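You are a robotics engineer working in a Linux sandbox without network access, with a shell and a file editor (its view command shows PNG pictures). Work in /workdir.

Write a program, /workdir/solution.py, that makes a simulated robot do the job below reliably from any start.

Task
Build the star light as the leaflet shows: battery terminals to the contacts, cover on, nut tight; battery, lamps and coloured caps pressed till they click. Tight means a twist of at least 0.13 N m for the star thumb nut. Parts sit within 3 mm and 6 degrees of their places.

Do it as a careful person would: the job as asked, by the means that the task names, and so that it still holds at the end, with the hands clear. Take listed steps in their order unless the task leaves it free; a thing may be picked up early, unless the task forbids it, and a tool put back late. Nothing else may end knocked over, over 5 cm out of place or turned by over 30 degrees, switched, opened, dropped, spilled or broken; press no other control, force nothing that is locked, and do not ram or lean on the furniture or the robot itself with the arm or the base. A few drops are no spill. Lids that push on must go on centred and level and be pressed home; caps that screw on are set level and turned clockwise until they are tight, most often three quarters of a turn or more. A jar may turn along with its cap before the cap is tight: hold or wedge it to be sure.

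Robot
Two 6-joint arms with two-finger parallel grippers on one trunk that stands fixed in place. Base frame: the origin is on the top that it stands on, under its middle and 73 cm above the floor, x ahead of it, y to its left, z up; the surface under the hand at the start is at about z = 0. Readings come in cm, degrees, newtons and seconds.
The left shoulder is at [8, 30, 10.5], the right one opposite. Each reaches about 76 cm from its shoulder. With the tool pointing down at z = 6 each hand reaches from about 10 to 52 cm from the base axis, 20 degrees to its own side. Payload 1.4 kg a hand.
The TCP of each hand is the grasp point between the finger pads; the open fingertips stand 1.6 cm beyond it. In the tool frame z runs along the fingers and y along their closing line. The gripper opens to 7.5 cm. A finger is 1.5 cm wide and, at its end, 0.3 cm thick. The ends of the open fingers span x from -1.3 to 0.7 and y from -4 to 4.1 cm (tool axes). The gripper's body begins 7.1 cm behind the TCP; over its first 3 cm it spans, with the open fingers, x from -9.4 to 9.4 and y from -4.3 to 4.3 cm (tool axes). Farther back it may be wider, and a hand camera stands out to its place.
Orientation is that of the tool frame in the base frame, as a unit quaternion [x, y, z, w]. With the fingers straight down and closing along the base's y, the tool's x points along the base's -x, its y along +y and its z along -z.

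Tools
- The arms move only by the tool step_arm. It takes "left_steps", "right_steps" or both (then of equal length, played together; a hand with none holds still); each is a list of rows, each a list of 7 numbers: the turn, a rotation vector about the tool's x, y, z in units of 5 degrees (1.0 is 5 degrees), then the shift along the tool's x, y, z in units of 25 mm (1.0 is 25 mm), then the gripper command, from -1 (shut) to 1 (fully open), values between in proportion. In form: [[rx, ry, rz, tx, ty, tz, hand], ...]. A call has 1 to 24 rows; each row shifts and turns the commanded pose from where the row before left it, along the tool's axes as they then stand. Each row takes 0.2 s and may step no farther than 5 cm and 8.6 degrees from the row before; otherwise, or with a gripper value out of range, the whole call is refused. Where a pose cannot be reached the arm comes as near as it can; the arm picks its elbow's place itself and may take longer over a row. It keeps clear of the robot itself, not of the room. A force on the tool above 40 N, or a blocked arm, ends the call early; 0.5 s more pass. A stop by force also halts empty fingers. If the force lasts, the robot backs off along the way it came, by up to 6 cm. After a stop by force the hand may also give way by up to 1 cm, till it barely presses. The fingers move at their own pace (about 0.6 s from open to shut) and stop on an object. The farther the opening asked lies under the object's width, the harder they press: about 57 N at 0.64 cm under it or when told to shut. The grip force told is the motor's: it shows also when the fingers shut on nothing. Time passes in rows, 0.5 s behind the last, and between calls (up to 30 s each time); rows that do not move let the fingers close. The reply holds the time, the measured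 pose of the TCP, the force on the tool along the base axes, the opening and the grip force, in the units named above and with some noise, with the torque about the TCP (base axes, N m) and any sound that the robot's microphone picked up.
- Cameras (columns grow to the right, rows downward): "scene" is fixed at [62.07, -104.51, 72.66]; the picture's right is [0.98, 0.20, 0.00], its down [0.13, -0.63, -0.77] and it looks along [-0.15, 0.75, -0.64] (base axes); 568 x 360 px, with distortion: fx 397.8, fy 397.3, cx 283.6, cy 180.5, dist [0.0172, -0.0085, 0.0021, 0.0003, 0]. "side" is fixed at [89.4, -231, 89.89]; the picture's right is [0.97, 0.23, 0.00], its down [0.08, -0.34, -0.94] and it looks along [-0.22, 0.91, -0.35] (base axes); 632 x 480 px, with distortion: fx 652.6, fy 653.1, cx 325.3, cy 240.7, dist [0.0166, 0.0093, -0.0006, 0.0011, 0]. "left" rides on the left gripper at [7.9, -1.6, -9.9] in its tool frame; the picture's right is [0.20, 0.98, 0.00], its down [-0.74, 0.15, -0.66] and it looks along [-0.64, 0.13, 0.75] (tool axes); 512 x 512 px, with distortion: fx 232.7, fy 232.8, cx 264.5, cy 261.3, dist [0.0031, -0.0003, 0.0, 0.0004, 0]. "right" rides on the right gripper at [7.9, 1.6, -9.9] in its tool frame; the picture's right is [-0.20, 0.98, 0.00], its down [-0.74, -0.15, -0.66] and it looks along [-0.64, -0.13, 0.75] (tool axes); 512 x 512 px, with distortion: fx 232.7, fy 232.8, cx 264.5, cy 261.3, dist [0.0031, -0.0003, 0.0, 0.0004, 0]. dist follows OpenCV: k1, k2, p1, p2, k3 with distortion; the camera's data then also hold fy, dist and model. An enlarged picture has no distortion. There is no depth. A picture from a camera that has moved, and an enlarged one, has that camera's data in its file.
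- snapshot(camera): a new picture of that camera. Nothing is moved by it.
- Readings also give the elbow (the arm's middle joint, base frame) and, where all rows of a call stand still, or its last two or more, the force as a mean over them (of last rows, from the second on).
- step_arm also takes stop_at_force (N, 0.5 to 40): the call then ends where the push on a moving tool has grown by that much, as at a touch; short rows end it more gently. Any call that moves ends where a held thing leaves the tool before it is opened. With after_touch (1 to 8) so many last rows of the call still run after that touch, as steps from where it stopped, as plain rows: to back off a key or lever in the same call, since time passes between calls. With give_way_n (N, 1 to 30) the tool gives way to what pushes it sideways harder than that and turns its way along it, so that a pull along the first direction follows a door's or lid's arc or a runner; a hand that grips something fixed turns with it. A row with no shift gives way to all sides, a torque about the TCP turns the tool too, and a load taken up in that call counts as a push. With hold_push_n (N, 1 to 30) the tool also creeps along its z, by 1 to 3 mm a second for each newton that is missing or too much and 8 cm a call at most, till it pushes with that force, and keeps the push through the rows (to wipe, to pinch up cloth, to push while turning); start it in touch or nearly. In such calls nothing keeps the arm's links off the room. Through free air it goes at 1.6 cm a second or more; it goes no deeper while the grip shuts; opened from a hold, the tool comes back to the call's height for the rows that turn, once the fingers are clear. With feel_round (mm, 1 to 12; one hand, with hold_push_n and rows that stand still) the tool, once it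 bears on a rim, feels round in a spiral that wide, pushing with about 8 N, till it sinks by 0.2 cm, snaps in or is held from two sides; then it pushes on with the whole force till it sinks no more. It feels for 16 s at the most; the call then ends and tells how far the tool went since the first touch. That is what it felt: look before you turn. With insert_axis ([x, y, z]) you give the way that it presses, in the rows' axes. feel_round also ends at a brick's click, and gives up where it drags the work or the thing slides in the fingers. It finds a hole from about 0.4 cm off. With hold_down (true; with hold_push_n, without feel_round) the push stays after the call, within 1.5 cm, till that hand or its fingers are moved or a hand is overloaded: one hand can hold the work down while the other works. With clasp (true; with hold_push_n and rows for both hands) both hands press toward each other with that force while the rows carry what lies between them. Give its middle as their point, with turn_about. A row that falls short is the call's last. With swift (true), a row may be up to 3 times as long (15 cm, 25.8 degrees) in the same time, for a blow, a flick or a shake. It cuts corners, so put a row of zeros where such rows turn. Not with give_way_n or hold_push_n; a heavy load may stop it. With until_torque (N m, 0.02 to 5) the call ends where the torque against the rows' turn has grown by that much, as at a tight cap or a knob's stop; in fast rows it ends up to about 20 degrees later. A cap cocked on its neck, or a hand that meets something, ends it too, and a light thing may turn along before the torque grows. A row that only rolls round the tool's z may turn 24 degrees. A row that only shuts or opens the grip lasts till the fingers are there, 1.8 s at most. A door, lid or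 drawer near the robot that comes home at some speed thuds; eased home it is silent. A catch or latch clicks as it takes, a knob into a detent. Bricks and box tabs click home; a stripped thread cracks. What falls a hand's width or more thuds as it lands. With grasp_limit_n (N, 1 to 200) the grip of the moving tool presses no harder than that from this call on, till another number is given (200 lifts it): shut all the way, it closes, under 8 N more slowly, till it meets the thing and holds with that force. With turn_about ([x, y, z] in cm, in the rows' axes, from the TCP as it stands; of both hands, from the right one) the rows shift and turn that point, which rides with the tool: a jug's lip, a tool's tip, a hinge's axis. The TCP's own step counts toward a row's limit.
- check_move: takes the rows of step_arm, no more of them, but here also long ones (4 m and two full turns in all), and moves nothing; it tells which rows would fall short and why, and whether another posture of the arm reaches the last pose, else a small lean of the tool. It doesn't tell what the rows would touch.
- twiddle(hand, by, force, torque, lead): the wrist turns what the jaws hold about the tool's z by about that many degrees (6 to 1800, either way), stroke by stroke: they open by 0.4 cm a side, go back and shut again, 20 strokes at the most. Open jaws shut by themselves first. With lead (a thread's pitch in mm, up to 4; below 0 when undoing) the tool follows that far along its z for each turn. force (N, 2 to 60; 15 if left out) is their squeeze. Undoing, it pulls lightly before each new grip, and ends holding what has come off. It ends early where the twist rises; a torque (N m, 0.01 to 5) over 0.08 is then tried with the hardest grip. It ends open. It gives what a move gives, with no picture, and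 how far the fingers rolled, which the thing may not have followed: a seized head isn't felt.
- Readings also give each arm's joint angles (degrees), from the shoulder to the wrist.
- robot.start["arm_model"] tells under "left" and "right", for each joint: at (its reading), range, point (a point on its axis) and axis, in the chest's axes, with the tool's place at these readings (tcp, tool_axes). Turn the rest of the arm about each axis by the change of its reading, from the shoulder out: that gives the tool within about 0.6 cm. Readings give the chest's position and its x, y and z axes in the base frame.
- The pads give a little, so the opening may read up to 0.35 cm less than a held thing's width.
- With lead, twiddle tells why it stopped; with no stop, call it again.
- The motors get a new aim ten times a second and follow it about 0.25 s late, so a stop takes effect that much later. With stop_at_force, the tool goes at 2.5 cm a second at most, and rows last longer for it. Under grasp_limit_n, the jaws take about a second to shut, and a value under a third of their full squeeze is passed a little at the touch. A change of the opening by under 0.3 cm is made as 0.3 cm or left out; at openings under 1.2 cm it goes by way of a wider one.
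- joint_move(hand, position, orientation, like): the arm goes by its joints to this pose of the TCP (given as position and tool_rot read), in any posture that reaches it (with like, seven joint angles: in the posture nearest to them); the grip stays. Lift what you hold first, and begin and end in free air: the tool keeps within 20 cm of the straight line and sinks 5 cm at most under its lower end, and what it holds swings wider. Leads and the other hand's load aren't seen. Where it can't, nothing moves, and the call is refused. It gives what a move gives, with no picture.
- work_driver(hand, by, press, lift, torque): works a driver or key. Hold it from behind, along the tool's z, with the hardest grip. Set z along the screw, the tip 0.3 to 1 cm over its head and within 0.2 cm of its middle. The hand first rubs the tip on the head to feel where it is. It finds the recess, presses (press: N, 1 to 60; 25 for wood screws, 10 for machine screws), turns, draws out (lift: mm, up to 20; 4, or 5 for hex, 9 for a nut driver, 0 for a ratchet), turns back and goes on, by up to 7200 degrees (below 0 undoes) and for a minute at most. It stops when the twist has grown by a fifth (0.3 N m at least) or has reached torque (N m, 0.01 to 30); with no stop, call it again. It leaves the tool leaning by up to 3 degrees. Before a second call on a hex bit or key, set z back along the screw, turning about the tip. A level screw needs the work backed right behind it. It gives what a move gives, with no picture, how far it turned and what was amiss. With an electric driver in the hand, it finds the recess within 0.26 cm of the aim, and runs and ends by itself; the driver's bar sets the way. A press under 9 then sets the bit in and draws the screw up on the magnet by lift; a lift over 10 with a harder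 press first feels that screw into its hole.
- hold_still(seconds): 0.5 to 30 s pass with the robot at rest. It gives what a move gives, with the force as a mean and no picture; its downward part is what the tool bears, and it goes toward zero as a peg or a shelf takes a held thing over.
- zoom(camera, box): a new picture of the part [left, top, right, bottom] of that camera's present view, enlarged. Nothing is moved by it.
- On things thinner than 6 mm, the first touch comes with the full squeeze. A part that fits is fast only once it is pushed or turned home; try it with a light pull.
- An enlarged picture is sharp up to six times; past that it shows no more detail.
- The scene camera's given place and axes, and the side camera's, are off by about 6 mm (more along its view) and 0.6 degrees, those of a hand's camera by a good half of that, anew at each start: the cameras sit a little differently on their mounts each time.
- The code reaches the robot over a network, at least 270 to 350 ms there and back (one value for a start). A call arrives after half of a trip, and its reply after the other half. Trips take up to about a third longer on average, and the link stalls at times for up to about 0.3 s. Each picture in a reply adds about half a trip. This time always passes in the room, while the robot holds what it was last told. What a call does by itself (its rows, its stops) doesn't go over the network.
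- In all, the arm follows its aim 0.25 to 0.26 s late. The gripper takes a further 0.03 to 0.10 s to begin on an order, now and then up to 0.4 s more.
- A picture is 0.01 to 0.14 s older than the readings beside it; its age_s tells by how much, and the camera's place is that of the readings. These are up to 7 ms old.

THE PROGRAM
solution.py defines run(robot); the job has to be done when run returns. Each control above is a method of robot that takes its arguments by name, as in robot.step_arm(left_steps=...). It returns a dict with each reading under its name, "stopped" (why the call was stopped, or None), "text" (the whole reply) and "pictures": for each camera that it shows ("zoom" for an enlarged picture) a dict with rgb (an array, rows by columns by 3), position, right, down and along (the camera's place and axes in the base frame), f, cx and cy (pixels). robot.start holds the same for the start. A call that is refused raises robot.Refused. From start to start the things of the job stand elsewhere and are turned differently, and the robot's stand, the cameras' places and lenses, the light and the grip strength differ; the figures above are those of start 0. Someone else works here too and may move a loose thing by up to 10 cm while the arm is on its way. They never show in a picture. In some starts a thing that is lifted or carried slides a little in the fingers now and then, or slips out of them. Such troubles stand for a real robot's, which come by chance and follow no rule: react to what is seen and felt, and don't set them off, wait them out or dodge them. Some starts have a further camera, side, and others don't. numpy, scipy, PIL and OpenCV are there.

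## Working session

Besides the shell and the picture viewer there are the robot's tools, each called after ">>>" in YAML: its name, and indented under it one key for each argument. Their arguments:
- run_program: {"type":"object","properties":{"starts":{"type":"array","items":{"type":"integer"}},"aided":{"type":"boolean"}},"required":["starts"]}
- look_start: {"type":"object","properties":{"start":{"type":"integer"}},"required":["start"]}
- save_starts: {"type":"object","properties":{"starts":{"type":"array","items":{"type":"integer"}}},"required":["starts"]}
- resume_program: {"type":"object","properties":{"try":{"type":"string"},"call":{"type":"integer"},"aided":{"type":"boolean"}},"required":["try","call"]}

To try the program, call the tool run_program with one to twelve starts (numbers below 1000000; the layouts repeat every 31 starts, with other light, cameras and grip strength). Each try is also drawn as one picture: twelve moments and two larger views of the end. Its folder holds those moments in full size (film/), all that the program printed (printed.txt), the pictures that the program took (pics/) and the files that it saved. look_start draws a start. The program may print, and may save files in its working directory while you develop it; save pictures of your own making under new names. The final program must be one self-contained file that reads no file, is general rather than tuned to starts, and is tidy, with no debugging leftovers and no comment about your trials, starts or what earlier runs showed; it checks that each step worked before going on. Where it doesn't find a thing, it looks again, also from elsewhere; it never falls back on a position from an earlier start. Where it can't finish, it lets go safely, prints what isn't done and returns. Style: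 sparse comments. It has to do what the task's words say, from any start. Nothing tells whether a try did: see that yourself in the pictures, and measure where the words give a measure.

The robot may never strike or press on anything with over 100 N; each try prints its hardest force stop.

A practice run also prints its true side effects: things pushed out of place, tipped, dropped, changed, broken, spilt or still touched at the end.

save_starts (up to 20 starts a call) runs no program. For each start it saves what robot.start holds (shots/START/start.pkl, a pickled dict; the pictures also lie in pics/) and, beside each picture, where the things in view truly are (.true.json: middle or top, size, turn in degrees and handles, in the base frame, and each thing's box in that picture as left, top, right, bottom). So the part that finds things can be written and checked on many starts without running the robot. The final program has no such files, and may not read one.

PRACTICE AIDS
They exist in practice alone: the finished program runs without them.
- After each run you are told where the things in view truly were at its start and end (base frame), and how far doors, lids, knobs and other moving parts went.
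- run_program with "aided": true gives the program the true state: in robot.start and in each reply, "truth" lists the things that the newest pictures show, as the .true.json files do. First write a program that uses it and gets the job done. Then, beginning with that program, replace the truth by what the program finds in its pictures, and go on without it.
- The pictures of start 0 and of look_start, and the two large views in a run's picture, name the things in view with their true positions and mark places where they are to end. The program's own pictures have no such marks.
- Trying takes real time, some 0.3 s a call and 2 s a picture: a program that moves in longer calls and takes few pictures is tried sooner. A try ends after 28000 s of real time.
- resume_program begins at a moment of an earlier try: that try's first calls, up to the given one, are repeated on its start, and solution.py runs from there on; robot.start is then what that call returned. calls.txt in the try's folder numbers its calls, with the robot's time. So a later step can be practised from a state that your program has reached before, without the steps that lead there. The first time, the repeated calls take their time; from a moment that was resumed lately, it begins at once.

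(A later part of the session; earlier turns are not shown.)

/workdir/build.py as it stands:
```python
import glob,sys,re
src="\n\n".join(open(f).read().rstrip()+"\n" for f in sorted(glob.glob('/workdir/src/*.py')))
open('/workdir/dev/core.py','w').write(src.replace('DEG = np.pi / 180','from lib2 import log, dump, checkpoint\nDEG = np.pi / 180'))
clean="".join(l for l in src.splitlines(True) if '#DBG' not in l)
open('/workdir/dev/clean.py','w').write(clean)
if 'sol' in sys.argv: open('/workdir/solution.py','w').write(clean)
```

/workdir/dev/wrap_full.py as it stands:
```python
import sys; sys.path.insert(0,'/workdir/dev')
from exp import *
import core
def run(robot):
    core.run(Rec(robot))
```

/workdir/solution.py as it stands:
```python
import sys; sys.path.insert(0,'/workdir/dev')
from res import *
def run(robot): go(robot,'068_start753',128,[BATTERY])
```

```bash
cd /workdir && cat src/k_fit.py
```

```text
# ------------------------------------------------------------ fitting parts

# The nut is turned in strokes from this roll of the wrist. The torque read includes the wrist's own friction.
# Its thread is about ten strokes long; upside down, it slides over the thread and jams much sooner.
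FIRST_ROLL, STROKE, TIGHT, FEWEST_STROKES = -100, 205, 0.28, 6
# Where the battery is set on, from its place; a little to the rear its terminals clear the contact block.
PECKS = (0.13, 0), (0.13, 0.13), (0.13, -0.13), (0.28, 0), (0, 0), (0.13, 0)


def unwound(q):
    return np.abs(q[:, 5] - FIRST_ROLL) / 10


class Fitter(Handler):
    """Brings parts to their places on the star and makes them fast."""

    def move_star(self, T):
        T = pose(rot(Z, heading(T[:3, 0])), (*T[:2, 3], 0))
        for part in self.parts:
            if part.place is not None:
                part.put(T @ inv(self.star.T) @ part.body.T)
        self.star = STAR.at(T)
        self.lay_ground()

    def sight(self, place):
        """Where a place lies as seen from here, and a close picture of it. The star may have slid on its board."""
        arm, whole = self.arm, self.arm.snapshot()
        load = [self.held.kind.shape.at(arm.T @ self.held.in_hand)] if self.held else []
        others = self.scenery()[1:] + load
        fit = Fit(self.star, [whole], others, [0.4, 0.4, 0.1, 0.3, 0.3, 1.5], reaches=(12, 6, 4), step=4)
        if fit.support < 0.5:
            fit = Fit(self.star, [whole], others, [2, 2, 0.1, 0.3, 0.3, 10], reaches=(60, 40, 24, 12, 6, 4), step=4)
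        if fit.support < 0.45:
            self.star_lost = True
            raise Trouble("the star was not seen")
        self.move_star(fit.T)
        point = apply(self.star.T, place[:3, 3])
        close = arm.zoom(point, 11)
        fit = Fit(STAR.at(fit.T), [whole, close.crop(point, 12, 35)], self.scenery()[1:] + load,
                  [0.15, 0.15, 0.1, 0.4, 0.4, 0.4], pose(p=point), (5, 4, 3), step=4)
        log('sight', round(fit.support, 2), fit.count, untwist(fit.T)); dump(close, 'sight', [STAR.at(fit.T)], self.scenery()[1:] + load)  #DBG
        return fit.T @ place, close

    def match(self, T, view):
        """How well a picture bears out that the star, with the parts on it, stands at the pose T."""
        self.move_star(T)
        fit = Fit(self.star, [view], self.scenery()[1:], [0.2, 0.2, 0.1, 0.3, 0.3, 1], reaches=(6, 4), step=4)
        return fit.support + sum(likeness(part.body, view, self.scenery(part))[1] for part in self.parts if part.fitted)

    def find_star(self):
        """Looks from high up for a star that has been pushed away; only what is on it tells its points apart."""
        self.star_lost = False
        for q in self.perches[::len(self.perches) // 4 + 1]:
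            self.travel(self.arm.tool(q))
            view = self.arm.snapshot()
            fits = [Fit(STAR.at(shift(x, y) @ self.star.T @ pose(rot(Z, yaw))), [view], [BOARD],
                        [2, 2, 0.1, 0.3, 0.3, 10], reaches=(30, 20, 12, 6, 4), step=8)
                    for x, y, yaw in grid(range(-12, 13, 4), range(-12, 13, 4), (-24, 0, 24)).T]
            fit = max(fits, key=lambda fit: fit.support * min(fit.count / 150, 1))
            log('find star', round(fit.support, 2), fit.count, untwist(fit.T)); dump(view, 'star', [STAR.at(fit.T)], [BOARD])  #DBG
            if fit.support > 0.5:
                log('  turns', np.array([self.match(T, view) for T in fit.T @ pose(rot(Z, 72 * np.arange(5)))]))  #DBG
                turned = fit.T @ pose(rot(Z, 72 * np.arange(5)))
                return self.move_star(max(turned, key=lambda T: self.match(T, view)))

    def awkwardness(self, place, space):
        """How hard a socket is to reach with a lamp that was taken up lying, and so is held slantwise."""
        slantwise = self.final_grips(LAMP) & (np.abs(LAMP.grips[:, 2, 0] - 0.7) < 0.1)
        return np.minimum(self.grips_at(LAMP, self.goal(place), space, slantwise).cost[slantwise], 12).mean()

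    def choose_place(self):
        """The free place for the held part and the way to hold it there; a lamp held upright takes a hard one."""
        kind, space, options = self.held.kind, self.space(), []
        for place, slack in itertools.product(self.free_places(kind), (0, 0.3) if kind.is_round else (0,)):
            grip = self.holding_at(shift(z=slack) @ self.goal(place), space, unwound if kind is NUT else None)
            cost = grip.cost + 10 * slack - (0.6 * self.awkwardness(place, space) if kind is LAMP else 0)
            options.append((cost, place, grip._replace(T=shift(z=-slack) @ inv(SHORT) @ grip.T)))
        log('bring', kind.name, np.array([o[0] for o in options]), min(options, key=lambda o: o[0])[2].T[:3, 2])  #DBG
        return min(options, key=lambda option: option[0])[1:]

    def bring(self):
        """Holds the part above a free place; returns that, the tool's pose with the part seated, and the opening."""
        arm, part = self.arm, self.held
        kind = part.kind
        for _ in range(4):
            place, grip = self.choose_place()
            if not np.isfinite(grip.cost):
                return None
            T, before = grip.T, part.in_hand
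            if norm(untwist(inv(self.above(T, kind.hover)) @ arm.T) / (1.5, 1.5, 1.5, 12, 12, 12)) > 1:
                self.travel(self.above(T, kind.hover + 0.8))
            arm.aim(self.above(T, kind.hover), before[:3, 3])
            self.look_in_hand()
            if norm((part.in_hand - before)[:3, 3]) < 0.5 and angle_between(before[:3, 2], part.in_hand[:3, 2]) < 6:
                break
        P = inv(self.star.T @ place) @ T @ before
        P = self.sight(place)[0] @ P
        if kind.is_round:
            held = T[:3, :3] @ part.in_hand[:3, :3]
            P = pose(swing(held[:, 2], P[:3, 2]) @ held, P[:3, 3])
        return place, P @ inv(part.in_hand), grip.opening

    def clicked(self):
        return self.arm.heard.rfind("snap") > self.arm.heard.rfind("pop")

    def plunge(self, T, tip):
        """Takes the held part straight down from just over its place, till it bears on something."""
        arm, entry = self.arm, self.held.kind.entry
        if not arm.dip(shift(z=entry) @ T, tip, 0.5, stop_at_force=8):
            height = entry - 0.5
            while height > 0.3 and arm.height_over(T, tip) < height + 0.4:
                log('  sink', round(height, 1), arm.miss(T, tip), round(arm.height_over(T, tip), 2), arm.reading('ft_force'))  #DBG
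                height -= 0.35
                if arm.aim(shift(z=height) @ T, tip, stop_at_force=8):
                    break
        log('  dipped', arm.miss(T, tip), round(arm.height_over(T, tip), 2), arm.reading('ft_force'))  #DBG
        if arm.height_over(T, tip) < entry + 0.9:
            arm.push(5)
        log('  sunk', arm.miss(T, tip), round(arm.height_over(T, tip), 2), arm.reading('ft_force'))  #DBG

    def peck(self, T, tip):
        """Sets the battery on, at one spot after the other, till it sinks into its bay, and presses it."""
        arm = self.arm
        for n, spot in enumerate(PECKS, 1):
            arm.aim(shift(*spot, BATTERY.entry + 0.45) @ T, tip)
            self.plunge(shift(*spot) @ T, tip)
            if not self.clicked():
                self.check_grip()
            if arm.height_over(T, tip) < (BATTERY.inside if n < len(PECKS) else BATTERY.entry):
                self.press((10, 17, 24))
            log('  pecked', spot, arm.miss(T, tip), round(arm.height_over(T, tip), 2))  #DBG
            if self.clicked() or arm.height_over(T, tip) < 0.1:
                return True
        return False

    def sink(self, T):
        """Lowers the held part into its place; on a rim it feels its way in."""
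        arm, kind = self.arm, self.held.kind
        tip, arm.heard = apply(self.held.in_hand, kind.tip), ""
        if not self.lower(T, tip, np.linspace(kind.hover, kind.entry + 0.4, int(kind.hover - kind.entry) + 2)[1:], 9):
            return False
        if kind is BATTERY:
            return self.peck(T, tip)
        self.plunge(T, tip)
        for width in (3.5,) if kind is LAMP else (2.5, 4):
            if not kind.inside < arm.height_over(T, tip) < kind.entry + 0.9 or self.clicked() or arm.width < EMPTY:
                break
            if not arm.push(8, 3, feel_round=width) and kind is LAMP:
                return self.clicked()
            log('  felt', arm.miss(T, tip), round(arm.height_over(T, tip), 2), arm.reading('ft_force'))  #DBG
        if self.clicked():
            return True
        self.check_grip()
        return arm.height_over(T, tip) < kind.inside + 0.15

    def press(self, forces=(10, 17, 24, 30, 30)):
        """Presses ever harder till the part clicks."""
        for force in forces:
            if self.clicked() or self.arm.push(force):
                break
            log('  press', force, self.arm.T[:3, 3], self.arm.reading('ft_force'), self.arm.width)  #DBG
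        self.arm.push(2, 3)
        return self.clicked()

    def check_seat(self, part, snug=False):
        """Looks whether a part is in its place, or even all the way down; returns that place as seen from here."""
        goal, view = self.sight(part.place)
        kind, others = part.kind, self.scenery(part)
        views = [view.crop(goal[:3, 3], 2 * kind.radius + 4, 45 / kind.radius ** 0.7)]
        fit = rated(Fit(kind.shape.at(goal), views, others, [0.2, 0.2, 0.2, 3, 3, 3], reaches=(16, 8, 4, 3), step=4),
                    kind, views, others)
        off = untwist(inv(goal) @ fit.T)
        log('sits', kind.name, round(fit.merit, 2), round(fit.support, 2), off); dump(view, 'sits', [kind.shape.at(fit.T)], others)  #DBG
        if fit.merit < 0.25 or norm(off[:2]) > 0.4 or norm(off[3:5]) > 10:
            part.place = None
            self.confirm(part)
            raise Trouble(f"the {kind.name} does not sit right")
        raised = (apply(fit.T, kind.shape.points) - apply(goal, kind.shape.points))[:, 2].max()
        log('  raised', round(raised, 2))  #DBG
        if snug and (raised > 0.18 or fit.support < 0.72 - 0.1 * part.failures):
            raise Trouble(f"the {kind.name} sits askew")
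        return goal

    def leave(self, part, opening, home):
        """Lets go of a part in its place. One that has clicked or is tight is fast: a pull would lift the star."""
        self.let_go(opening)
        if not (self.clicked() or home and part.kind is NUT):
            self.check_seat(part, part.kind is COVER)
            if not home:
                raise Trouble(f"the {part.kind.name} is not home")
        part.fitted = True

    def fit(self):
        """Puts the held part in its place; tells whether that could be tried in this grip."""
        part = self.held
        part.tries += 1
        if part.tries > (1 if part.kind is LAMP else 3) or not (brought := self.bring()):
            return False
        kind, (place, T, opening) = part.kind, brought
        if not self.sink(T):
            raise Trouble(f"the {kind.name} did not go in")
        part.place, part.strokes = place, 0
        part.put(self.star.T @ place)
        if kind is NUT:
            self.leave(part, 4, self.tighten(part))
        elif kind in (BATTERY, COVER) or self.clicked():
            self.leave(part, opening, kind is not BATTERY)
        elif kind is LAMP and T[2, 2] < -0.94:
            self.leave(part, opening, self.press())
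        else:
            self.let_go(opening)
        return True

    def make_fast(self, part):
        """Finishes a part that stands loose in its place, or takes it out for another try."""
        if part.kind is COVER:
            self.take_hold(part, COVER.squeeze)
            self.take_out(part)
        elif self.clicked():
            part.fitted = True
        elif part.kind is NUT:
            self.take_hold(part, NUT.squeeze, unwound)
            self.leave(part, 4, self.tighten(part))
        elif part.kind is LAMP and part.failures % 3 != 1:
            opening, space = self.take_hold(part, 35), self.space()
            hardest = max((self.awkwardness(place, space) for place in self.free_places(LAMP)), default=0)
            if not self.clicked() and hardest > self.awkwardness(part.place, space) + 3:
                self.take_out(part)
            else:
                self.leave(part, opening, self.press())
        else:
            self.press_with_tips(part)

    def take_out(self, part):
        part.place = part.body = None
        self.lift(4)

    def take_hold(self, part, squeeze, dislike=None):
        """Grips from above a part that stands in its place; returns the opening that there is room for."""
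        arm, kind, P = self.arm, part.kind, self.star.T @ part.place
        upright = self.final_grips(kind) & (kind.grips[:, 2, 2] < -0.95)
        choice = self.grips_at(kind, P, self.space(part), upright, dislike)
        grip = choice.best(kind.grip_costs - 10 * choice.T[:, 2, 2] ** 2 - 3 * choice.T[:, 2, 3])[1]
        if not np.isfinite(grip.cost):
            raise Trouble(f"no grip on the {kind.name}")
        arm.opening = grip.opening
        self.travel(self.above(grip.T, 4))
        seen = shift(z=0.2) @ self.check_seat(part)
        self.grasp(part, grip._replace(T=part.body.T @ inv(P) @ grip.T), seen @ inv(part.body.T), squeeze)
        return grip.opening

    def press_with_tips(self, part):
        arm, kind = self.arm, part.kind
        leans = np.array([np.eye(3)] + [rot(axis, angle) for axis in (X, Y) for angle in (12, -12)])
        turns = (rot(Z, np.arange(0, 10 if kind.is_round else 360, 10))[:, None] @ leans).reshape(-1, 3, 3)
        touches = pose(turns @ rot(X, 180), kind.shape.points[:, 2].max() * Z) @ pose(p=-TIPS)
        choice = Choice(arm, self.space(part), kind.tools(self.goal(part.place), touches), np.zeros(len(touches)))
        touch = choice.best(-30 * choice.T[:, 2, 2] ** 2)[1]
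        if not np.isfinite(touch.cost):
            raise Trouble(f"no way to press the {kind.name}")
        T, arm.opening = inv(self.goal(part.place)) @ touch.T, 0
        self.travel(self.above(touch.T, 2.5))
        T = self.check_seat(part) @ T
        self.lower(T, TIPS, (1.3, 0.5))
        home = self.press()
        log('  pressed', arm.miss(T, TIPS))  #DBG
        if not home and part.failures % 3 == 2:
            part.place = None
            raise Trouble(f"the {kind.name} did not click")
        self.leave(part, 0, home)

    def stroke(self, T, axis):
        """Turns the gripped nut clockwise; the push keeps the star from turning along. Tells if it is tight."""
        arm, angles = self.arm, np.linspace(0, STROKE, 42)
        arm.push(6, 4)
        T = shift(z=arm.miss(T, PADS)[2]) @ T
        path = arm.joints(pose(p=axis) @ pose(rot(Z, -angles)) @ pose(p=-axis) @ T, True)
        stopped = arm.follow(path[1:], until_torque=0.18, hold_push_n=6)
        log('  stroke', arm.miss(T, PADS), arm.reading('torque'), arm.width, arm.q[5])  #DBG
        for _ in range(8 if stopped and arm.width > EMPTY else 0):
            arm.send([(0, 0, 0, 0, 0, 3)] + [(0,) * 6] * 2, hold_push_n=6)
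            log('  twist', arm.reading('torque'), arm.width, arm.q[5])  #DBG
            if arm.reading("torque")[2] > TIGHT:
                return True
        return False

    def tighten(self, nut):
        arm = self.arm
        R = self.holding_at(self.goal(nut.place), self.space(), unwound).T[:3, :3]
        R = rot(Z, heading(R[:, 0])) @ rot(X, 180)
        for _ in range(20):
            nut.strokes += 1
            if self.stroke(arm.T, apply(arm.T, nut.in_hand[:3, 3])):
                if nut.strokes < FEWEST_STROKES:
                    nut.place, nut.body, nut.in_hand = None, None, nut.in_hand @ pose(rot(X, 180))
                    raise Trouble("the nut did not take the thread")
                return True
            arm.set_opening(4)
            self.held, nut.in_hand = None, shift(*nut.in_hand[:2, 3], 1.25)
            T = pose(R, nut.body.p) @ inv(nut.in_hand)
            T[2, 3] = nut.place[2, 3] + 1.25
            angles = np.linspace((heading(R[:, 0]) - heading(arm.T[:3, 0])) % 360, 0, 42)
            arm.follow(arm.joints(pose(p=nut.body.p) @ pose(rot(Z, -angles)) @ pose(p=-nut.body.p) @ T, True))
            T = pose(R, self.sight(nut.place)[0][:3, 3]) @ inv(nut.in_hand)
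            arm.aim(T, PADS)
            log('  regrip', arm.miss(T, PADS))  #DBG
            arm.set_opening(0, grasp_limit_n=NUT.squeeze)
            if arm.width < 1.8:
                raise Trouble("the nut was not gripped")
            self.held = nut
        return False
```

```bash
cd /workdir && python3 build.py && cp dev/wrap_full.py solution.py
```

```text
(no output)
```

>>> run_program:
  starts: [806,828,836,826,825,819,810,815,823,820]

```text
start 806: the program ran to its end; ended at 1661 s after 851 calls; force stops 0; side effects: none; picture: runs/072_start806/film.png
truly, at the start (base frame, cm): star battery cover middle [17.3, -11.6, 2.1], turned -49.0 degrees; block battery middle [11.7, -1.4, 1.8], turned 172.0 degrees; star thumb nut middle [27.4, 8.8, 1.6], turned 165.0 degrees; push-in lamp middle [25.6, 4.4, 1.7], turned -118.0 degrees; red lamp cap middle [60.3, -46.2, 2.8], turned -68.0 degrees; push-in lamp middle [20.9, 7.4, 1.7], turned -173.0 degrees; green lamp cap middle [72.0, -33.8, 2.8], turned 165.0 degrees; push-in lamp middle [15.9, 6.1, 0.8], turned -105.0 degrees; yellow lamp cap middle [62.6, -58.0, 1.9], turned 76.0 degrees; push-in lamp middle [21.9, 2.8, 1.7], turned -26.0 degrees; blue lamp cap middle [48.4, -44.5, 2.8], turned 5.0 degrees; push-in lamp middle [40.8, 7.4, 1.7], turned 104.0 degrees; pink lamp cap middle [64.6, -35.6, 2.8], turned 45.0 degrees; kraft party bag middle [46.0, 20.3, 6.0]; favour jar lid middle [57.6, 8.1, 8.1], turned 135.0 degrees; favour jar middle [57.6, 8.1, 4.3], turned 135.0 degrees
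truly, at the end (base frame, cm): star battery cover middle [42.6, -18.3, 3.6], turned -46.0 degrees; block battery middle [42.0, -17.6, 3.4], turned -44.0 degrees; star thumb nut middle [44.6, -20.2, 5.5], turned -130.0 degrees; push-in lamp middle [38.6, -10.4, 4.2], turned 173.0 degrees; red lamp cap middle [48.8, -12.0, 4.8], turned 41.0 degrees; push-in lamp middle [48.8, -12.0, 4.2], turned 141.0 degrees; green lamp cap middle [50.5, -22.2, 4.8], turned -117.0 degrees; push-in lamp middle [50.5, -22.2, 4.2], turned 130.0 degrees; yellow lamp cap middle [41.3, -27.0, 4.8], turned -42.0 degrees; push-in lamp middle [41.3, -27.0, 4.2], turned -48.0 degrees; blue lamp cap middle [34.0, -19.7, 4.8], turned 40.0 degrees; push-in lamp middle [34.0, -19.7, 4.2], turned 132.0 degrees; pink lamp cap middle [38.6, -10.4, 4.8], turned 130.0 degrees; star light case middle [43.7, -17.2, 3.3], turned -45.0 degrees; star light kit board middle [43.4, -17.5, 1.1], turned -45.0 degrees; favour box middle [10.5, 58.2, 3.3], turned 50.0 degrees
Setback: the cover slipped out.
Setback: the cover sits askew.
Setback: the lamp was not gripped.
The star light is built.

start 828: the program ran to its end; ended at 1802 s after 906 calls; force stops 0; side effects: none; picture: runs/072_start828/film.png
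truly, at the start (base frame, cm): star battery cover middle [32.2, -0.4, 2.1], turned 68.0 degrees; block battery middle [18.5, 6.5, 1.6], turned -28.0 degrees; star thumb nut middle [29.2, 5.6, 1.6], turned 8.0 degrees; push-in lamp middle [14.1, -12.8, 0.8], turned -157.0 degrees; red lamp cap middle [48.6, -49.3, 1.9], turned 135.0 degrees; push-in lamp middle [35.5, 10.4, 1.7], turned -32.0 degrees; green lamp cap middle [71.6, -34.9, 2.8], turned 144.0 degrees; push-in lamp middle [26.0, 2.1, 1.7], turned -117.0 degrees; yellow lamp cap middle [62.7, -45.8, 2.8], turned 130.0 degrees; push-in lamp middle [19.3, -7.5, 1.7], turned -9.0 degrees; blue lamp cap middle [51.3, -40.0, 2.8], turned 43.0 degrees; push-in lamp middle [25.3, -6.8, 1.7], turned -51.0 degrees; pink lamp cap middle [63.1, -25.6, 2.8], turned -100.0 degrees; kraft party bag middle [45.1, 22.5, 5.9]; star light case middle [43.6, -17.2, 3.3], turned -45.0 degrees; star light kit board middle [43.3, -17.5, 1.1], turned -45.0 degrees
truly, at the end (base frame, cm): star battery cover middle [42.6, -18.2, 3.6], turned -45.0 degrees; block battery middle [41.9, -17.7, 3.4], turned -45.0 degrees; star thumb nut middle [44.6, -20.3, 5.5], turned 138.0 degrees; push-in lamp middle [38.6, -10.5, 4.2], turned 130.0 degrees; red lamp cap middle [48.8, -12.1, 4.8], turned 91.0 degrees; push-in lamp middle [41.2, -27.0, 4.2], turned -115.0 degrees; green lamp cap middle [50.4, -22.3, 4.8], turned -112.0 degrees; push-in lamp middle [50.4, -22.3, 4.2], turned -96.0 degrees; yellow lamp cap middle [41.2, -27.0, 4.8], turned -110.0 degrees; push-in lamp middle [33.9, -19.7, 4.2], turned 141.0 degrees; blue lamp cap middle [33.9, -19.7, 4.8], turned 31.0 degrees; push-in lamp middle [48.8, -12.1, 4.2], turned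 -10.0 degrees; pink lamp cap middle [38.6, -10.5, 4.8], turned 50.0 degrees; star light case middle [43.6, -17.2, 3.3], turned -45.0 degrees; star light kit board middle [43.4, -17.5, 1.1], turned -45.0 degrees; favour box middle [10.5, 58.1, 3.3], turned 50.0 degrees
truly, parts that move: car drawer slides from 0 (shut) to 375 (open) mm: 0 at the start, 0 to 0 on the way, 0 at the end
Setback: the battery has moved.
The star light is built.

start 836: the program ran to its end; ended at 1617 s after 829 calls; force stops 0; side effects: none; picture: runs/072_start836/film.png
truly, at the start (base frame, cm): star battery cover middle [17.7, 5.9, 2.0], turned 145.0 degrees; block battery middle [32.6, 1.8, 1.8], turned 119.0 degrees; star thumb nut middle [29.3, 7.1, 1.6], turned -58.0 degrees; push-in lamp middle [40.5, 4.8, 1.7], turned -167.0 degrees; red lamp cap middle [61.0, -39.0, 2.8], turned 111.0 degrees; push-in lamp middle [23.7, 15.3, 0.8], turned 130.0 degrees; green lamp cap middle [60.3, -29.7, 2.8], turned 172.0 degrees; push-in lamp middle [31.8, 14.2, 1.7], turned -65.0 degrees; yellow lamp cap middle [58.9, -55.9, 1.9], turned 102.0 degrees; push-in lamp middle [25.5, 3.1, 1.7], turned -85.0 degrees; blue lamp cap middle [48.9, -44.7, 2.8], turned -58.0 degrees; push-in lamp middle [18.4, -2.8, 1.7], turned -98.0 degrees; pink lamp cap middle [74.0, -32.8, 2.8], turned 146.0 degrees; kraft party bag middle [44.7, 22.7, 5.9]; star light case middle [43.6, -17.2, 3.3], turned -45.0 degrees; star light kit board middle [43.3, -17.5, 1.1], turned -45.0 degrees
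truly, at the end (base frame, cm): star battery cover middle [42.7, -18.1, 3.6], turned -45.0 degrees; block battery middle [42.1, -17.5, 3.4], turned -46.0 degrees; star thumb nut middle [44.7, -20.0, 5.5], turned 4.0 degrees; push-in lamp middle [50.6, -22.0, 4.2], turned -109.0 degrees; red lamp cap middle [48.9, -11.8, 4.8], turned 140.0 degrees; push-in lamp middle [34.0, -19.6, 4.2], turned -73.0 degrees; green lamp cap middle [50.6, -22.0, 4.8], turned 175.0 degrees; push-in lamp middle [41.4, -26.8, 4.2], turned -108.0 degrees; yellow lamp cap middle [41.4, -26.8, 4.8], turned 48.0 degrees; push-in lamp middle [48.9, -11.8, 4.2], turned -11.0 degrees; blue lamp cap middle [34.0, -19.6, 4.8], turned 169.0 degrees; push-in lamp middle [38.6, -10.3, 4.2], turned 130.0 degrees; pink lamp cap middle [38.6, -10.3, 4.8], turned 109.0 degrees; star light case middle [43.8, -17.0, 3.3], turned -44.0 degrees; star light kit board middle [43.4, -17.4, 1.1], turned -45.0 degrees; favour box middle [10.5, 58.1, 3.3], turned 50.0 degrees
Setback: the lamp is not home.
Setback: the fingers did not get down to the lamp.
Setback: the lamp has moved.
The star light is built.

start 826: the program ran to its end; ended at 1838 s after 1021 calls; force stops 0; side effects: none; picture: runs/072_start826/film.png
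truly, at the start (base frame, cm): star battery cover middle [21.1, -2.7, 2.1], turned -69.0 degrees; block battery middle [21.3, 9.9, 1.5], turned -57.0 degrees; star thumb nut middle [19.9, -12.8, 1.6], turned -132.0 degrees; push-in lamp middle [14.4, -10.2, 1.7], turned -61.0 degrees; red lamp cap middle [64.4, -28.8, 2.8], turned 166.0 degrees; push-in lamp middle [26.6, 10.4, 1.7], turned -55.0 degrees; green lamp cap middle [75.0, -45.9, 1.9], turned 48.0 degrees; push-in lamp middle [29.9, -4.4, 1.7], turned 28.0 degrees; yellow lamp cap middle [72.9, -32.6, 2.8], turned -81.0 degrees; push-in lamp middle [6.4, 0.1, 0.8], turned 156.0 degrees; blue lamp cap middle [56.5, -43.3, 2.8], turned -61.0 degrees; push-in lamp middle [17.6, -7.4, 1.7], turned -22.0 degrees; pink lamp cap middle [48.5, -42.3, 2.8], turned 161.0 degrees; kraft party bag middle [44.5, 21.2, 5.9]; star light case middle [43.6, -17.2, 3.3], turned -45.0 degrees; star light kit board middle [43.3, -17.5, 1.1], turned -45.0 degrees
truly, at the end (base frame, cm): star battery cover middle [42.6, -18.3, 3.6], turned -45.0 degrees; block battery middle [42.0, -17.6, 3.4], turned -45.0 degrees; star thumb nut middle [44.6, -20.2, 5.5], turned -124.0 degrees; push-in lamp middle [33.9, -19.6, 4.2], turned 163.0 degrees; red lamp cap middle [48.8, -12.0, 4.8], turned 137.0 degrees; push-in lamp middle [38.6, -10.4, 4.2], turned 168.0 degrees; green lamp cap middle [50.5, -22.2, 4.8], turned 22.0 degrees; push-in lamp middle [48.8, -12.0, 4.2], turned -72.0 degrees; yellow lamp cap middle [41.3, -26.9, 4.8], turned 179.0 degrees; push-in lamp middle [41.3, -26.9, 4.2], turned -146.0 degrees; blue lamp cap middle [33.9, -19.6, 4.8], turned 33.0 degrees; push-in lamp middle [50.5, -22.2, 4.2], turned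 -51.0 degrees; pink lamp cap middle [38.6, -10.4, 4.8], turned 45.0 degrees; star light case middle [43.7, -17.1, 3.3], turned -45.0 degrees; star light kit board middle [43.4, -17.4, 1.1], turned -45.0 degrees; favour jar lid middle [57.6, 8.1, 8.1], turned 135.0 degrees
Setback: the battery was not gripped.
Setback: the battery did not go in.
Setback: the battery did not go in.
Setback: the battery did not go in.
The star light is built.

start 825: the program ran to its end; ended at 1547 s after 831 calls; force stops 0; side effects: none; picture: runs/072_start825/film.png
truly, at the start (base frame, cm): star battery cover middle [27.4, -0.3, 2.1], turned 95.0 degrees; block battery middle [15.9, -6.7, 1.8], turned 80.0 degrees; star thumb nut middle [10.2, -0.5, 1.1], turned 45.0 degrees; push-in lamp middle [25.7, 8.5, 1.7], turned -23.0 degrees; red lamp cap middle [60.7, -43.0, 2.8], turned 28.0 degrees; push-in lamp middle [34.6, 11.9, 1.7], turned -49.0 degrees; green lamp cap middle [60.1, -28.7, 2.8], turned -79.0 degrees; push-in lamp middle [12.6, -17.5, 0.8], turned -151.0 degrees; yellow lamp cap middle [56.6, -52.1, 2.8], turned -64.0 degrees; push-in lamp middle [16.4, 3.2, 1.7], turned -142.0 degrees; blue lamp cap middle [74.4, -36.9, 2.3], turned 3.0 degrees; push-in lamp middle [19.5, 7.9, 1.1], turned 127.0 degrees; pink lamp cap middle [50.7, -39.9, 2.8], turned 61.0 degrees; star light case middle [43.6, -17.2, 3.3], turned -45.0 degrees; star light kit board middle [43.3, -17.5, 1.1], turned -45.0 degrees; kraft party bag middle [46.3, 19.4, 5.9]
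truly, at the end (base frame, cm): star battery cover middle [42.6, -18.2, 3.6], turned -45.0 degrees; block battery middle [42.0, -17.6, 3.4], turned -45.0 degrees; star thumb nut middle [44.6, -20.2, 5.5], turned -64.0 degrees; push-in lamp middle [48.8, -11.9, 4.2], turned -20.0 degrees; red lamp cap middle [48.8, -11.9, 4.8], turned 117.0 degrees; push-in lamp middle [38.6, -10.4, 4.2], turned 121.0 degrees; green lamp cap middle [50.5, -22.2, 4.8], turned 171.0 degrees; push-in lamp middle [33.9, -19.6, 4.2], turned 175.0 degrees; yellow lamp cap middle [41.3, -26.9, 4.8], turned 171.0 degrees; push-in lamp middle [50.5, -22.2, 4.2], turned -110.0 degrees; blue lamp cap middle [33.9, -19.6, 4.8], turned -5.0 degrees; push-in lamp middle [41.3, -26.9, 4.2], turned -82.0 degrees; pink lamp cap middle [38.6, -10.4, 4.8], turned 41.0 degrees; star light case middle [43.7, -17.1, 3.3], turned -45.0 degrees; star light kit board middle [43.4, -17.4, 1.1], turned -45.0 degrees; favour box middle [10.5, 58.1, 3.3], turned 50.0 degrees
truly, parts that move: car drawer slides from 0 (shut) to 375 (open) mm: 0 at the start, 0 to 0 on the way, 0 at the end
Setback: stopped on the way: stopped in row 5 (right hand): the held thing left the tool; the commanded pose is now the measured one.
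The star light is built.

start 819: the program ran to its end; ended at 1571 s after 846 calls; force stops 0; side effects: none; picture: runs/072_start819/film.png
truly, at the start (base frame, cm): star battery cover middle [15.7, 0.4, 2.1], turned 131.0 degrees; block battery middle [11.6, -14.7, 1.8], turned 160.0 degrees; star thumb nut middle [23.8, -0.1, 1.6], turned 140.0 degrees; push-in lamp middle [20.2, -11.4, 1.7], turned -38.0 degrees; red lamp cap middle [74.0, -46.7, 1.9], turned 35.0 degrees; push-in lamp middle [25.2, -10.5, 1.7], turned -45.0 degrees; green lamp cap middle [60.5, -27.6, 2.8], turned -146.0 degrees; push-in lamp middle [15.0, -11.0, 1.7], turned -18.0 degrees; yellow lamp cap middle [53.4, -39.4, 2.8], turned -1.0 degrees; push-in lamp middle [21.4, -6.0, 1.7], turned 10.0 degrees; blue lamp cap middle [43.8, -44.0, 2.8], turned -61.0 degrees; push-in lamp middle [27.1, -4.7, 1.7], turned -6.0 degrees; pink lamp cap middle [69.2, -31.5, 2.8], turned 160.0 degrees; star light case middle [40.0, -20.8, 3.3], turned -45.0 degrees; star light kit board middle [39.8, -21.0, 1.1], turned -45.0 degrees; kraft party bag middle [42.8, 15.9, 5.9]
truly, at the end (base frame, cm): star battery cover middle [39.1, -21.8, 3.6], turned -45.0 degrees; block battery middle [38.4, -21.2, 3.4], turned -44.0 degrees; star thumb nut middle [41.0, -23.8, 5.5], turned -71.0 degrees; push-in lamp middle [45.2, -15.6, 4.2], turned 101.0 degrees; red lamp cap middle [45.2, -15.6, 4.8], turned -137.0 degrees; push-in lamp middle [35.0, -14.0, 4.2], turned 145.0 degrees; green lamp cap middle [46.8, -25.8, 4.8], turned 165.0 degrees; push-in lamp middle [46.8, -25.8, 4.2], turned -77.0 degrees; yellow lamp cap middle [37.6, -30.5, 4.8], turned 110.0 degrees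; push-in lamp middle [37.6, -30.5, 4.2], turned -105.0 degrees; blue lamp cap middle [30.3, -23.2, 4.8], turned 152.0 degrees; push-in lamp middle [30.3, -23.2, 4.2], turned -142.0 degrees; pink lamp cap middle [35.0, -14.0, 4.8], turned 69.0 degrees; star light case middle [40.1, -20.7, 3.3], turned -45.0 degrees; star light kit board middle [39.8, -21.0, 1.1], turned -45.0 degrees; favour jar lid middle [54.1, 4.6, 8.1], turned 135.0 degrees
Setback: the battery is not home.
Setback: the cover slipped out.
The star light is built.

start 810: the program ran to its end; ended at 1449 s after 754 calls; force stops 0; side effects: none; picture: runs/072_start810/film.png
truly, at the start (base frame, cm): star battery cover middle [12.7, -4.0, 2.1], turned 25.0 degrees; block battery middle [23.8, -6.6, 1.8], turned -99.0 degrees; star thumb nut middle [16.7, -11.7, 1.6], turned 141.0 degrees; push-in lamp middle [31.3, 15.2, 1.7], turned -31.0 degrees; red lamp cap middle [58.2, -39.7, 2.8], turned -102.0 degrees; push-in lamp middle [35.1, 12.4, 1.7], turned -126.0 degrees; green lamp cap middle [43.9, -43.1, 2.3], turned 140.0 degrees; push-in lamp middle [44.3, 8.3, 0.8], turned -147.0 degrees; yellow lamp cap middle [64.1, -23.5, 2.8], turned 28.0 degrees; push-in lamp middle [28.3, 5.9, 1.7], turned -31.0 degrees; blue lamp cap middle [54.6, -48.8, 2.8], turned 159.0 degrees; push-in lamp middle [35.6, 1.0, 1.7], turned 176.0 degrees; pink lamp cap middle [73.0, -27.7, 2.8], turned -141.0 degrees; kraft party bag middle [44.3, 21.3, 5.9]; star light case middle [43.6, -17.2, 3.3], turned -45.0 degrees; star light kit board middle [43.3, -17.5, 1.1], turned -45.0 degrees
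truly, at the end (base frame, cm): star battery cover middle [42.5, -18.1, 3.6], turned -45.0 degrees; block battery middle [42.0, -17.5, 3.4], turned -45.0 degrees; star thumb nut middle [44.6, -20.1, 5.5], turned -107.0 degrees; push-in lamp middle [38.6, -10.3, 4.2], turned 135.0 degrees; red lamp cap middle [48.8, -11.8, 4.8], turned 26.0 degrees; push-in lamp middle [50.5, -22.0, 4.2], turned -87.0 degrees; green lamp cap middle [50.5, -22.0, 4.8], turned 175.0 degrees; push-in lamp middle [41.3, -26.8, 4.2], turned -1.0 degrees; yellow lamp cap middle [41.3, -26.8, 4.8], turned 176.0 degrees; push-in lamp middle [48.8, -11.8, 4.2], turned -9.0 degrees; blue lamp cap middle [33.9, -19.5, 4.8], turned -180.0 degrees; push-in lamp middle [33.9, -19.5, 4.2], turned 138.0 degrees; pink lamp cap middle [38.6, -10.3, 4.8], turned 60.0 degrees; star light case middle [43.7, -17.0, 3.3], turned -45.0 degrees; star light kit board middle [43.4, -17.4, 1.1], turned -45.0 degrees; favour box middle [10.5, 58.1, 3.3], turned 50.0 degrees
The star light is built.

start 815: the program ran to its end; ended at 1659 s after 895 calls; force stops 0; side effects: none; picture: runs/072_start815/film.png
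truly, at the start (base frame, cm): star battery cover middle [25.8, -2.6, 2.1], turned -137.0 degrees; block battery middle [25.4, 10.1, 1.8], turned 120.0 degrees; star thumb nut middle [32.8, 14.7, 1.6], turned -49.0 degrees; push-in lamp middle [43.7, 8.9, 0.8], turned 30.0 degrees; red lamp cap middle [50.1, -44.4, 2.8], turned -53.0 degrees; push-in lamp middle [34.9, 2.2, 1.7], turned -72.0 degrees; green lamp cap middle [72.8, -33.5, 2.8], turned 110.0 degrees; push-in lamp middle [11.1, -6.9, 1.7], turned -66.0 degrees; yellow lamp cap middle [64.5, -37.9, 2.8], turned -164.0 degrees; push-in lamp middle [16.1, -10.0, 1.7], turned -162.0 degrees; blue lamp cap middle [58.0, -33.9, 2.8], turned 35.0 degrees; push-in lamp middle [20.4, 6.9, 1.7], turned 21.0 degrees; pink lamp cap middle [67.0, -55.3, 1.9], turned 96.0 degrees; kraft party bag middle [45.5, 22.2, 5.9]; favour jar lid middle [57.6, 8.1, 8.1], turned 135.0 degrees; favour jar middle [57.6, 8.1, 4.3], turned 135.0 degrees
truly, at the end (base frame, cm): star battery cover middle [42.5, -18.2, 3.6], turned -46.0 degrees; block battery middle [41.9, -17.7, 3.4], turned -46.0 degrees; star thumb nut middle [44.5, -20.3, 5.5], turned -78.0 degrees; push-in lamp middle [50.4, -22.4, 4.2], turned 131.0 degrees; red lamp cap middle [48.8, -12.1, 4.8], turned 25.0 degrees; push-in lamp middle [41.1, -27.0, 4.2], turned -47.0 degrees; green lamp cap middle [50.4, -22.4, 4.8], turned 148.0 degrees; push-in lamp middle [33.8, -19.6, 4.2], turned 85.0 degrees; yellow lamp cap middle [41.1, -27.0, 4.8], turned 168.0 degrees; push-in lamp middle [48.8, -12.1, 4.2], turned -131.0 degrees; blue lamp cap middle [33.8, -19.6, 4.8], turned 12.0 degrees; push-in lamp middle [38.6, -10.5, 4.2], turned -162.0 degrees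; pink lamp cap middle [38.6, -10.5, 4.8], turned 132.0 degrees; star light case middle [43.6, -17.3, 3.3], turned -45.0 degrees; star light kit board middle [43.4, -17.4, 1.1], turned -45.0 degrees; favour box middle [10.5, 58.1, 3.3], turned 50.0 degrees
The star light is built.

start 823: the program ran to its end; ended at 1553 s after 834 calls; force stops 0; side effects: none; picture: runs/072_start823/film.png
truly, at the start (base frame, cm): star battery cover middle [23.8, -7.8, 2.1], turned -162.0 degrees; block battery middle [4.2, -14.1, 1.8], turned -78.0 degrees; star thumb nut middle [14.4, -6.3, 1.6], turned -164.0 degrees; push-in lamp middle [23.5, 7.5, 1.7], turned 52.0 degrees; red lamp cap middle [40.6, -49.1, 2.8], turned -91.0 degrees; push-in lamp middle [34.3, 3.0, 0.8], turned -65.0 degrees; green lamp cap middle [64.7, -41.7, 2.8], turned -113.0 degrees; push-in lamp middle [8.1, -5.6, 1.7], turned -104.0 degrees; yellow lamp cap middle [53.9, -45.9, 2.8], turned -89.0 degrees; push-in lamp middle [15.5, -11.9, 1.7], turned -74.0 degrees; blue lamp cap middle [68.6, -36.4, 2.8], turned -40.0 degrees; push-in lamp middle [8.9, -17.9, 1.7], turned 60.0 degrees; pink lamp cap middle [52.3, -35.6, 2.8], turned -135.0 degrees; kraft party bag middle [39.2, 12.4, 5.9]; favour jar lid middle [50.6, 1.1, 8.1], turned 135.0 degrees; favour jar middle [50.6, 1.1, 4.3], turned 135.0 degrees
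truly, at the end (base frame, cm): star battery cover middle [35.5, -25.3, 3.6], turned -45.0 degrees; block battery middle [34.9, -24.7, 3.4], turned -45.0 degrees; star thumb nut middle [37.6, -27.3, 5.5], turned -29.0 degrees; red lamp cap middle [41.8, -19.1, 4.8], turned 17.0 degrees; push-in lamp middle [43.4, -29.3, 4.2], turned -167.0 degrees; green lamp cap middle [43.4, -29.3, 4.8], turned 174.0 degrees; push-in lamp middle [34.2, -34.0, 4.2], turned -129.0 degrees; yellow lamp cap middle [34.2, -34.0, 4.8], turned 162.0 degrees; push-in lamp middle [31.6, -17.5, 4.2], turned 165.0 degrees; blue lamp cap middle [26.9, -26.7, 4.8], turned 13.0 degrees; push-in lamp middle [26.9, -26.7, 4.2], turned -172.0 degrees; pink lamp cap middle [31.6, -17.5, 4.8], turned 61.0 degrees; star light case middle [36.7, -24.3, 3.3], turned -45.0 degrees; star light kit board middle [36.3, -24.5, 1.1], turned -45.0 degrees; favour box middle [3.0, 51.4, 3.3], turned 48.0 degrees; favour jar lid middle [50.6, 1.1, 8.1], turned 135.0 degrees
Setback: the lamp is not home.
The star light is built.

start 820: the program ran to its end; ended at 1970 s after 1029 calls; force stops 0; side effects: none; picture: runs/072_start820/film.png
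truly, at the start (base frame, cm): star battery cover middle [19.9, 1.7, 2.1], turned -39.0 degrees; block battery middle [18.1, -11.0, 1.8], turned 114.0 degrees; star thumb nut middle [26.0, 4.0, 1.6], turned 88.0 degrees; push-in lamp middle [28.8, -1.9, 1.7], turned -71.0 degrees; red lamp cap middle [50.1, -46.0, 2.8], turned 138.0 degrees; push-in lamp middle [34.1, 16.2, 0.8], turned 9.0 degrees; green lamp cap middle [78.9, -42.9, 1.9], turned 68.0 degrees; push-in lamp middle [38.0, 7.4, 1.7], turned -142.0 degrees; yellow lamp cap middle [58.1, -43.5, 2.8], turned -141.0 degrees; push-in lamp middle [10.4, -2.7, 1.7], turned -64.0 degrees; blue lamp cap middle [69.1, -27.5, 2.8], turned 54.0 degrees; push-in lamp middle [60.5, -26.8, 1.7], turned -98.0 degrees; pink lamp cap middle [60.2, -57.6, 1.9], turned -2.0 degrees; kraft party bag middle [46.3, 19.4, 5.9]; favour jar lid middle [57.6, 8.1, 8.1], turned 135.0 degrees; favour jar middle [57.6, 8.1, 4.3], turned 135.0 degrees
truly, at the end (base frame, cm): star battery cover middle [42.2, -17.5, 3.6], turned -49.0 degrees; block battery middle [41.7, -16.8, 3.4], turned -50.0 degrees; star thumb nut middle [44.1, -19.6, 5.5], turned -126.0 degrees; push-in lamp middle [33.5, -18.2, 4.2], turned 126.0 degrees; red lamp cap middle [49.0, -11.7, 4.8], turned 132.0 degrees; push-in lamp middle [40.2, -26.0, 4.2], turned 13.0 degrees; green lamp cap middle [49.8, -22.0, 4.8], turned -37.0 degrees; push-in lamp middle [38.9, -9.3, 4.2], turned 143.0 degrees; yellow lamp cap middle [40.2, -26.0, 4.8], turned 171.0 degrees; push-in lamp middle [49.0, -11.7, 4.2], turned -94.0 degrees; blue lamp cap middle [33.5, -18.2, 4.8], turned 30.0 degrees; push-in lamp middle [49.8, -22.0, 4.2], turned -78.0 degrees;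 pink lamp cap middle [38.9, -9.3, 4.8], turned -164.0 degrees; star light case middle [43.4, -16.5, 3.3], turned -49.0 degrees; star light kit board middle [43.4, -17.5, 1.1], turned -45.0 degrees; favour box middle [10.5, 58.2, 3.3], turned 50.0 degrees
Setback: stopped on the way: stopped in row 23 (right hand): the held thing left the tool; the commanded pose is now the measured one.
Setback: the battery is not home.
Setback: the battery did not click.
Setback: the lamp did not go in.
Setback: the lamp was not gripped.
The star light is built.
```

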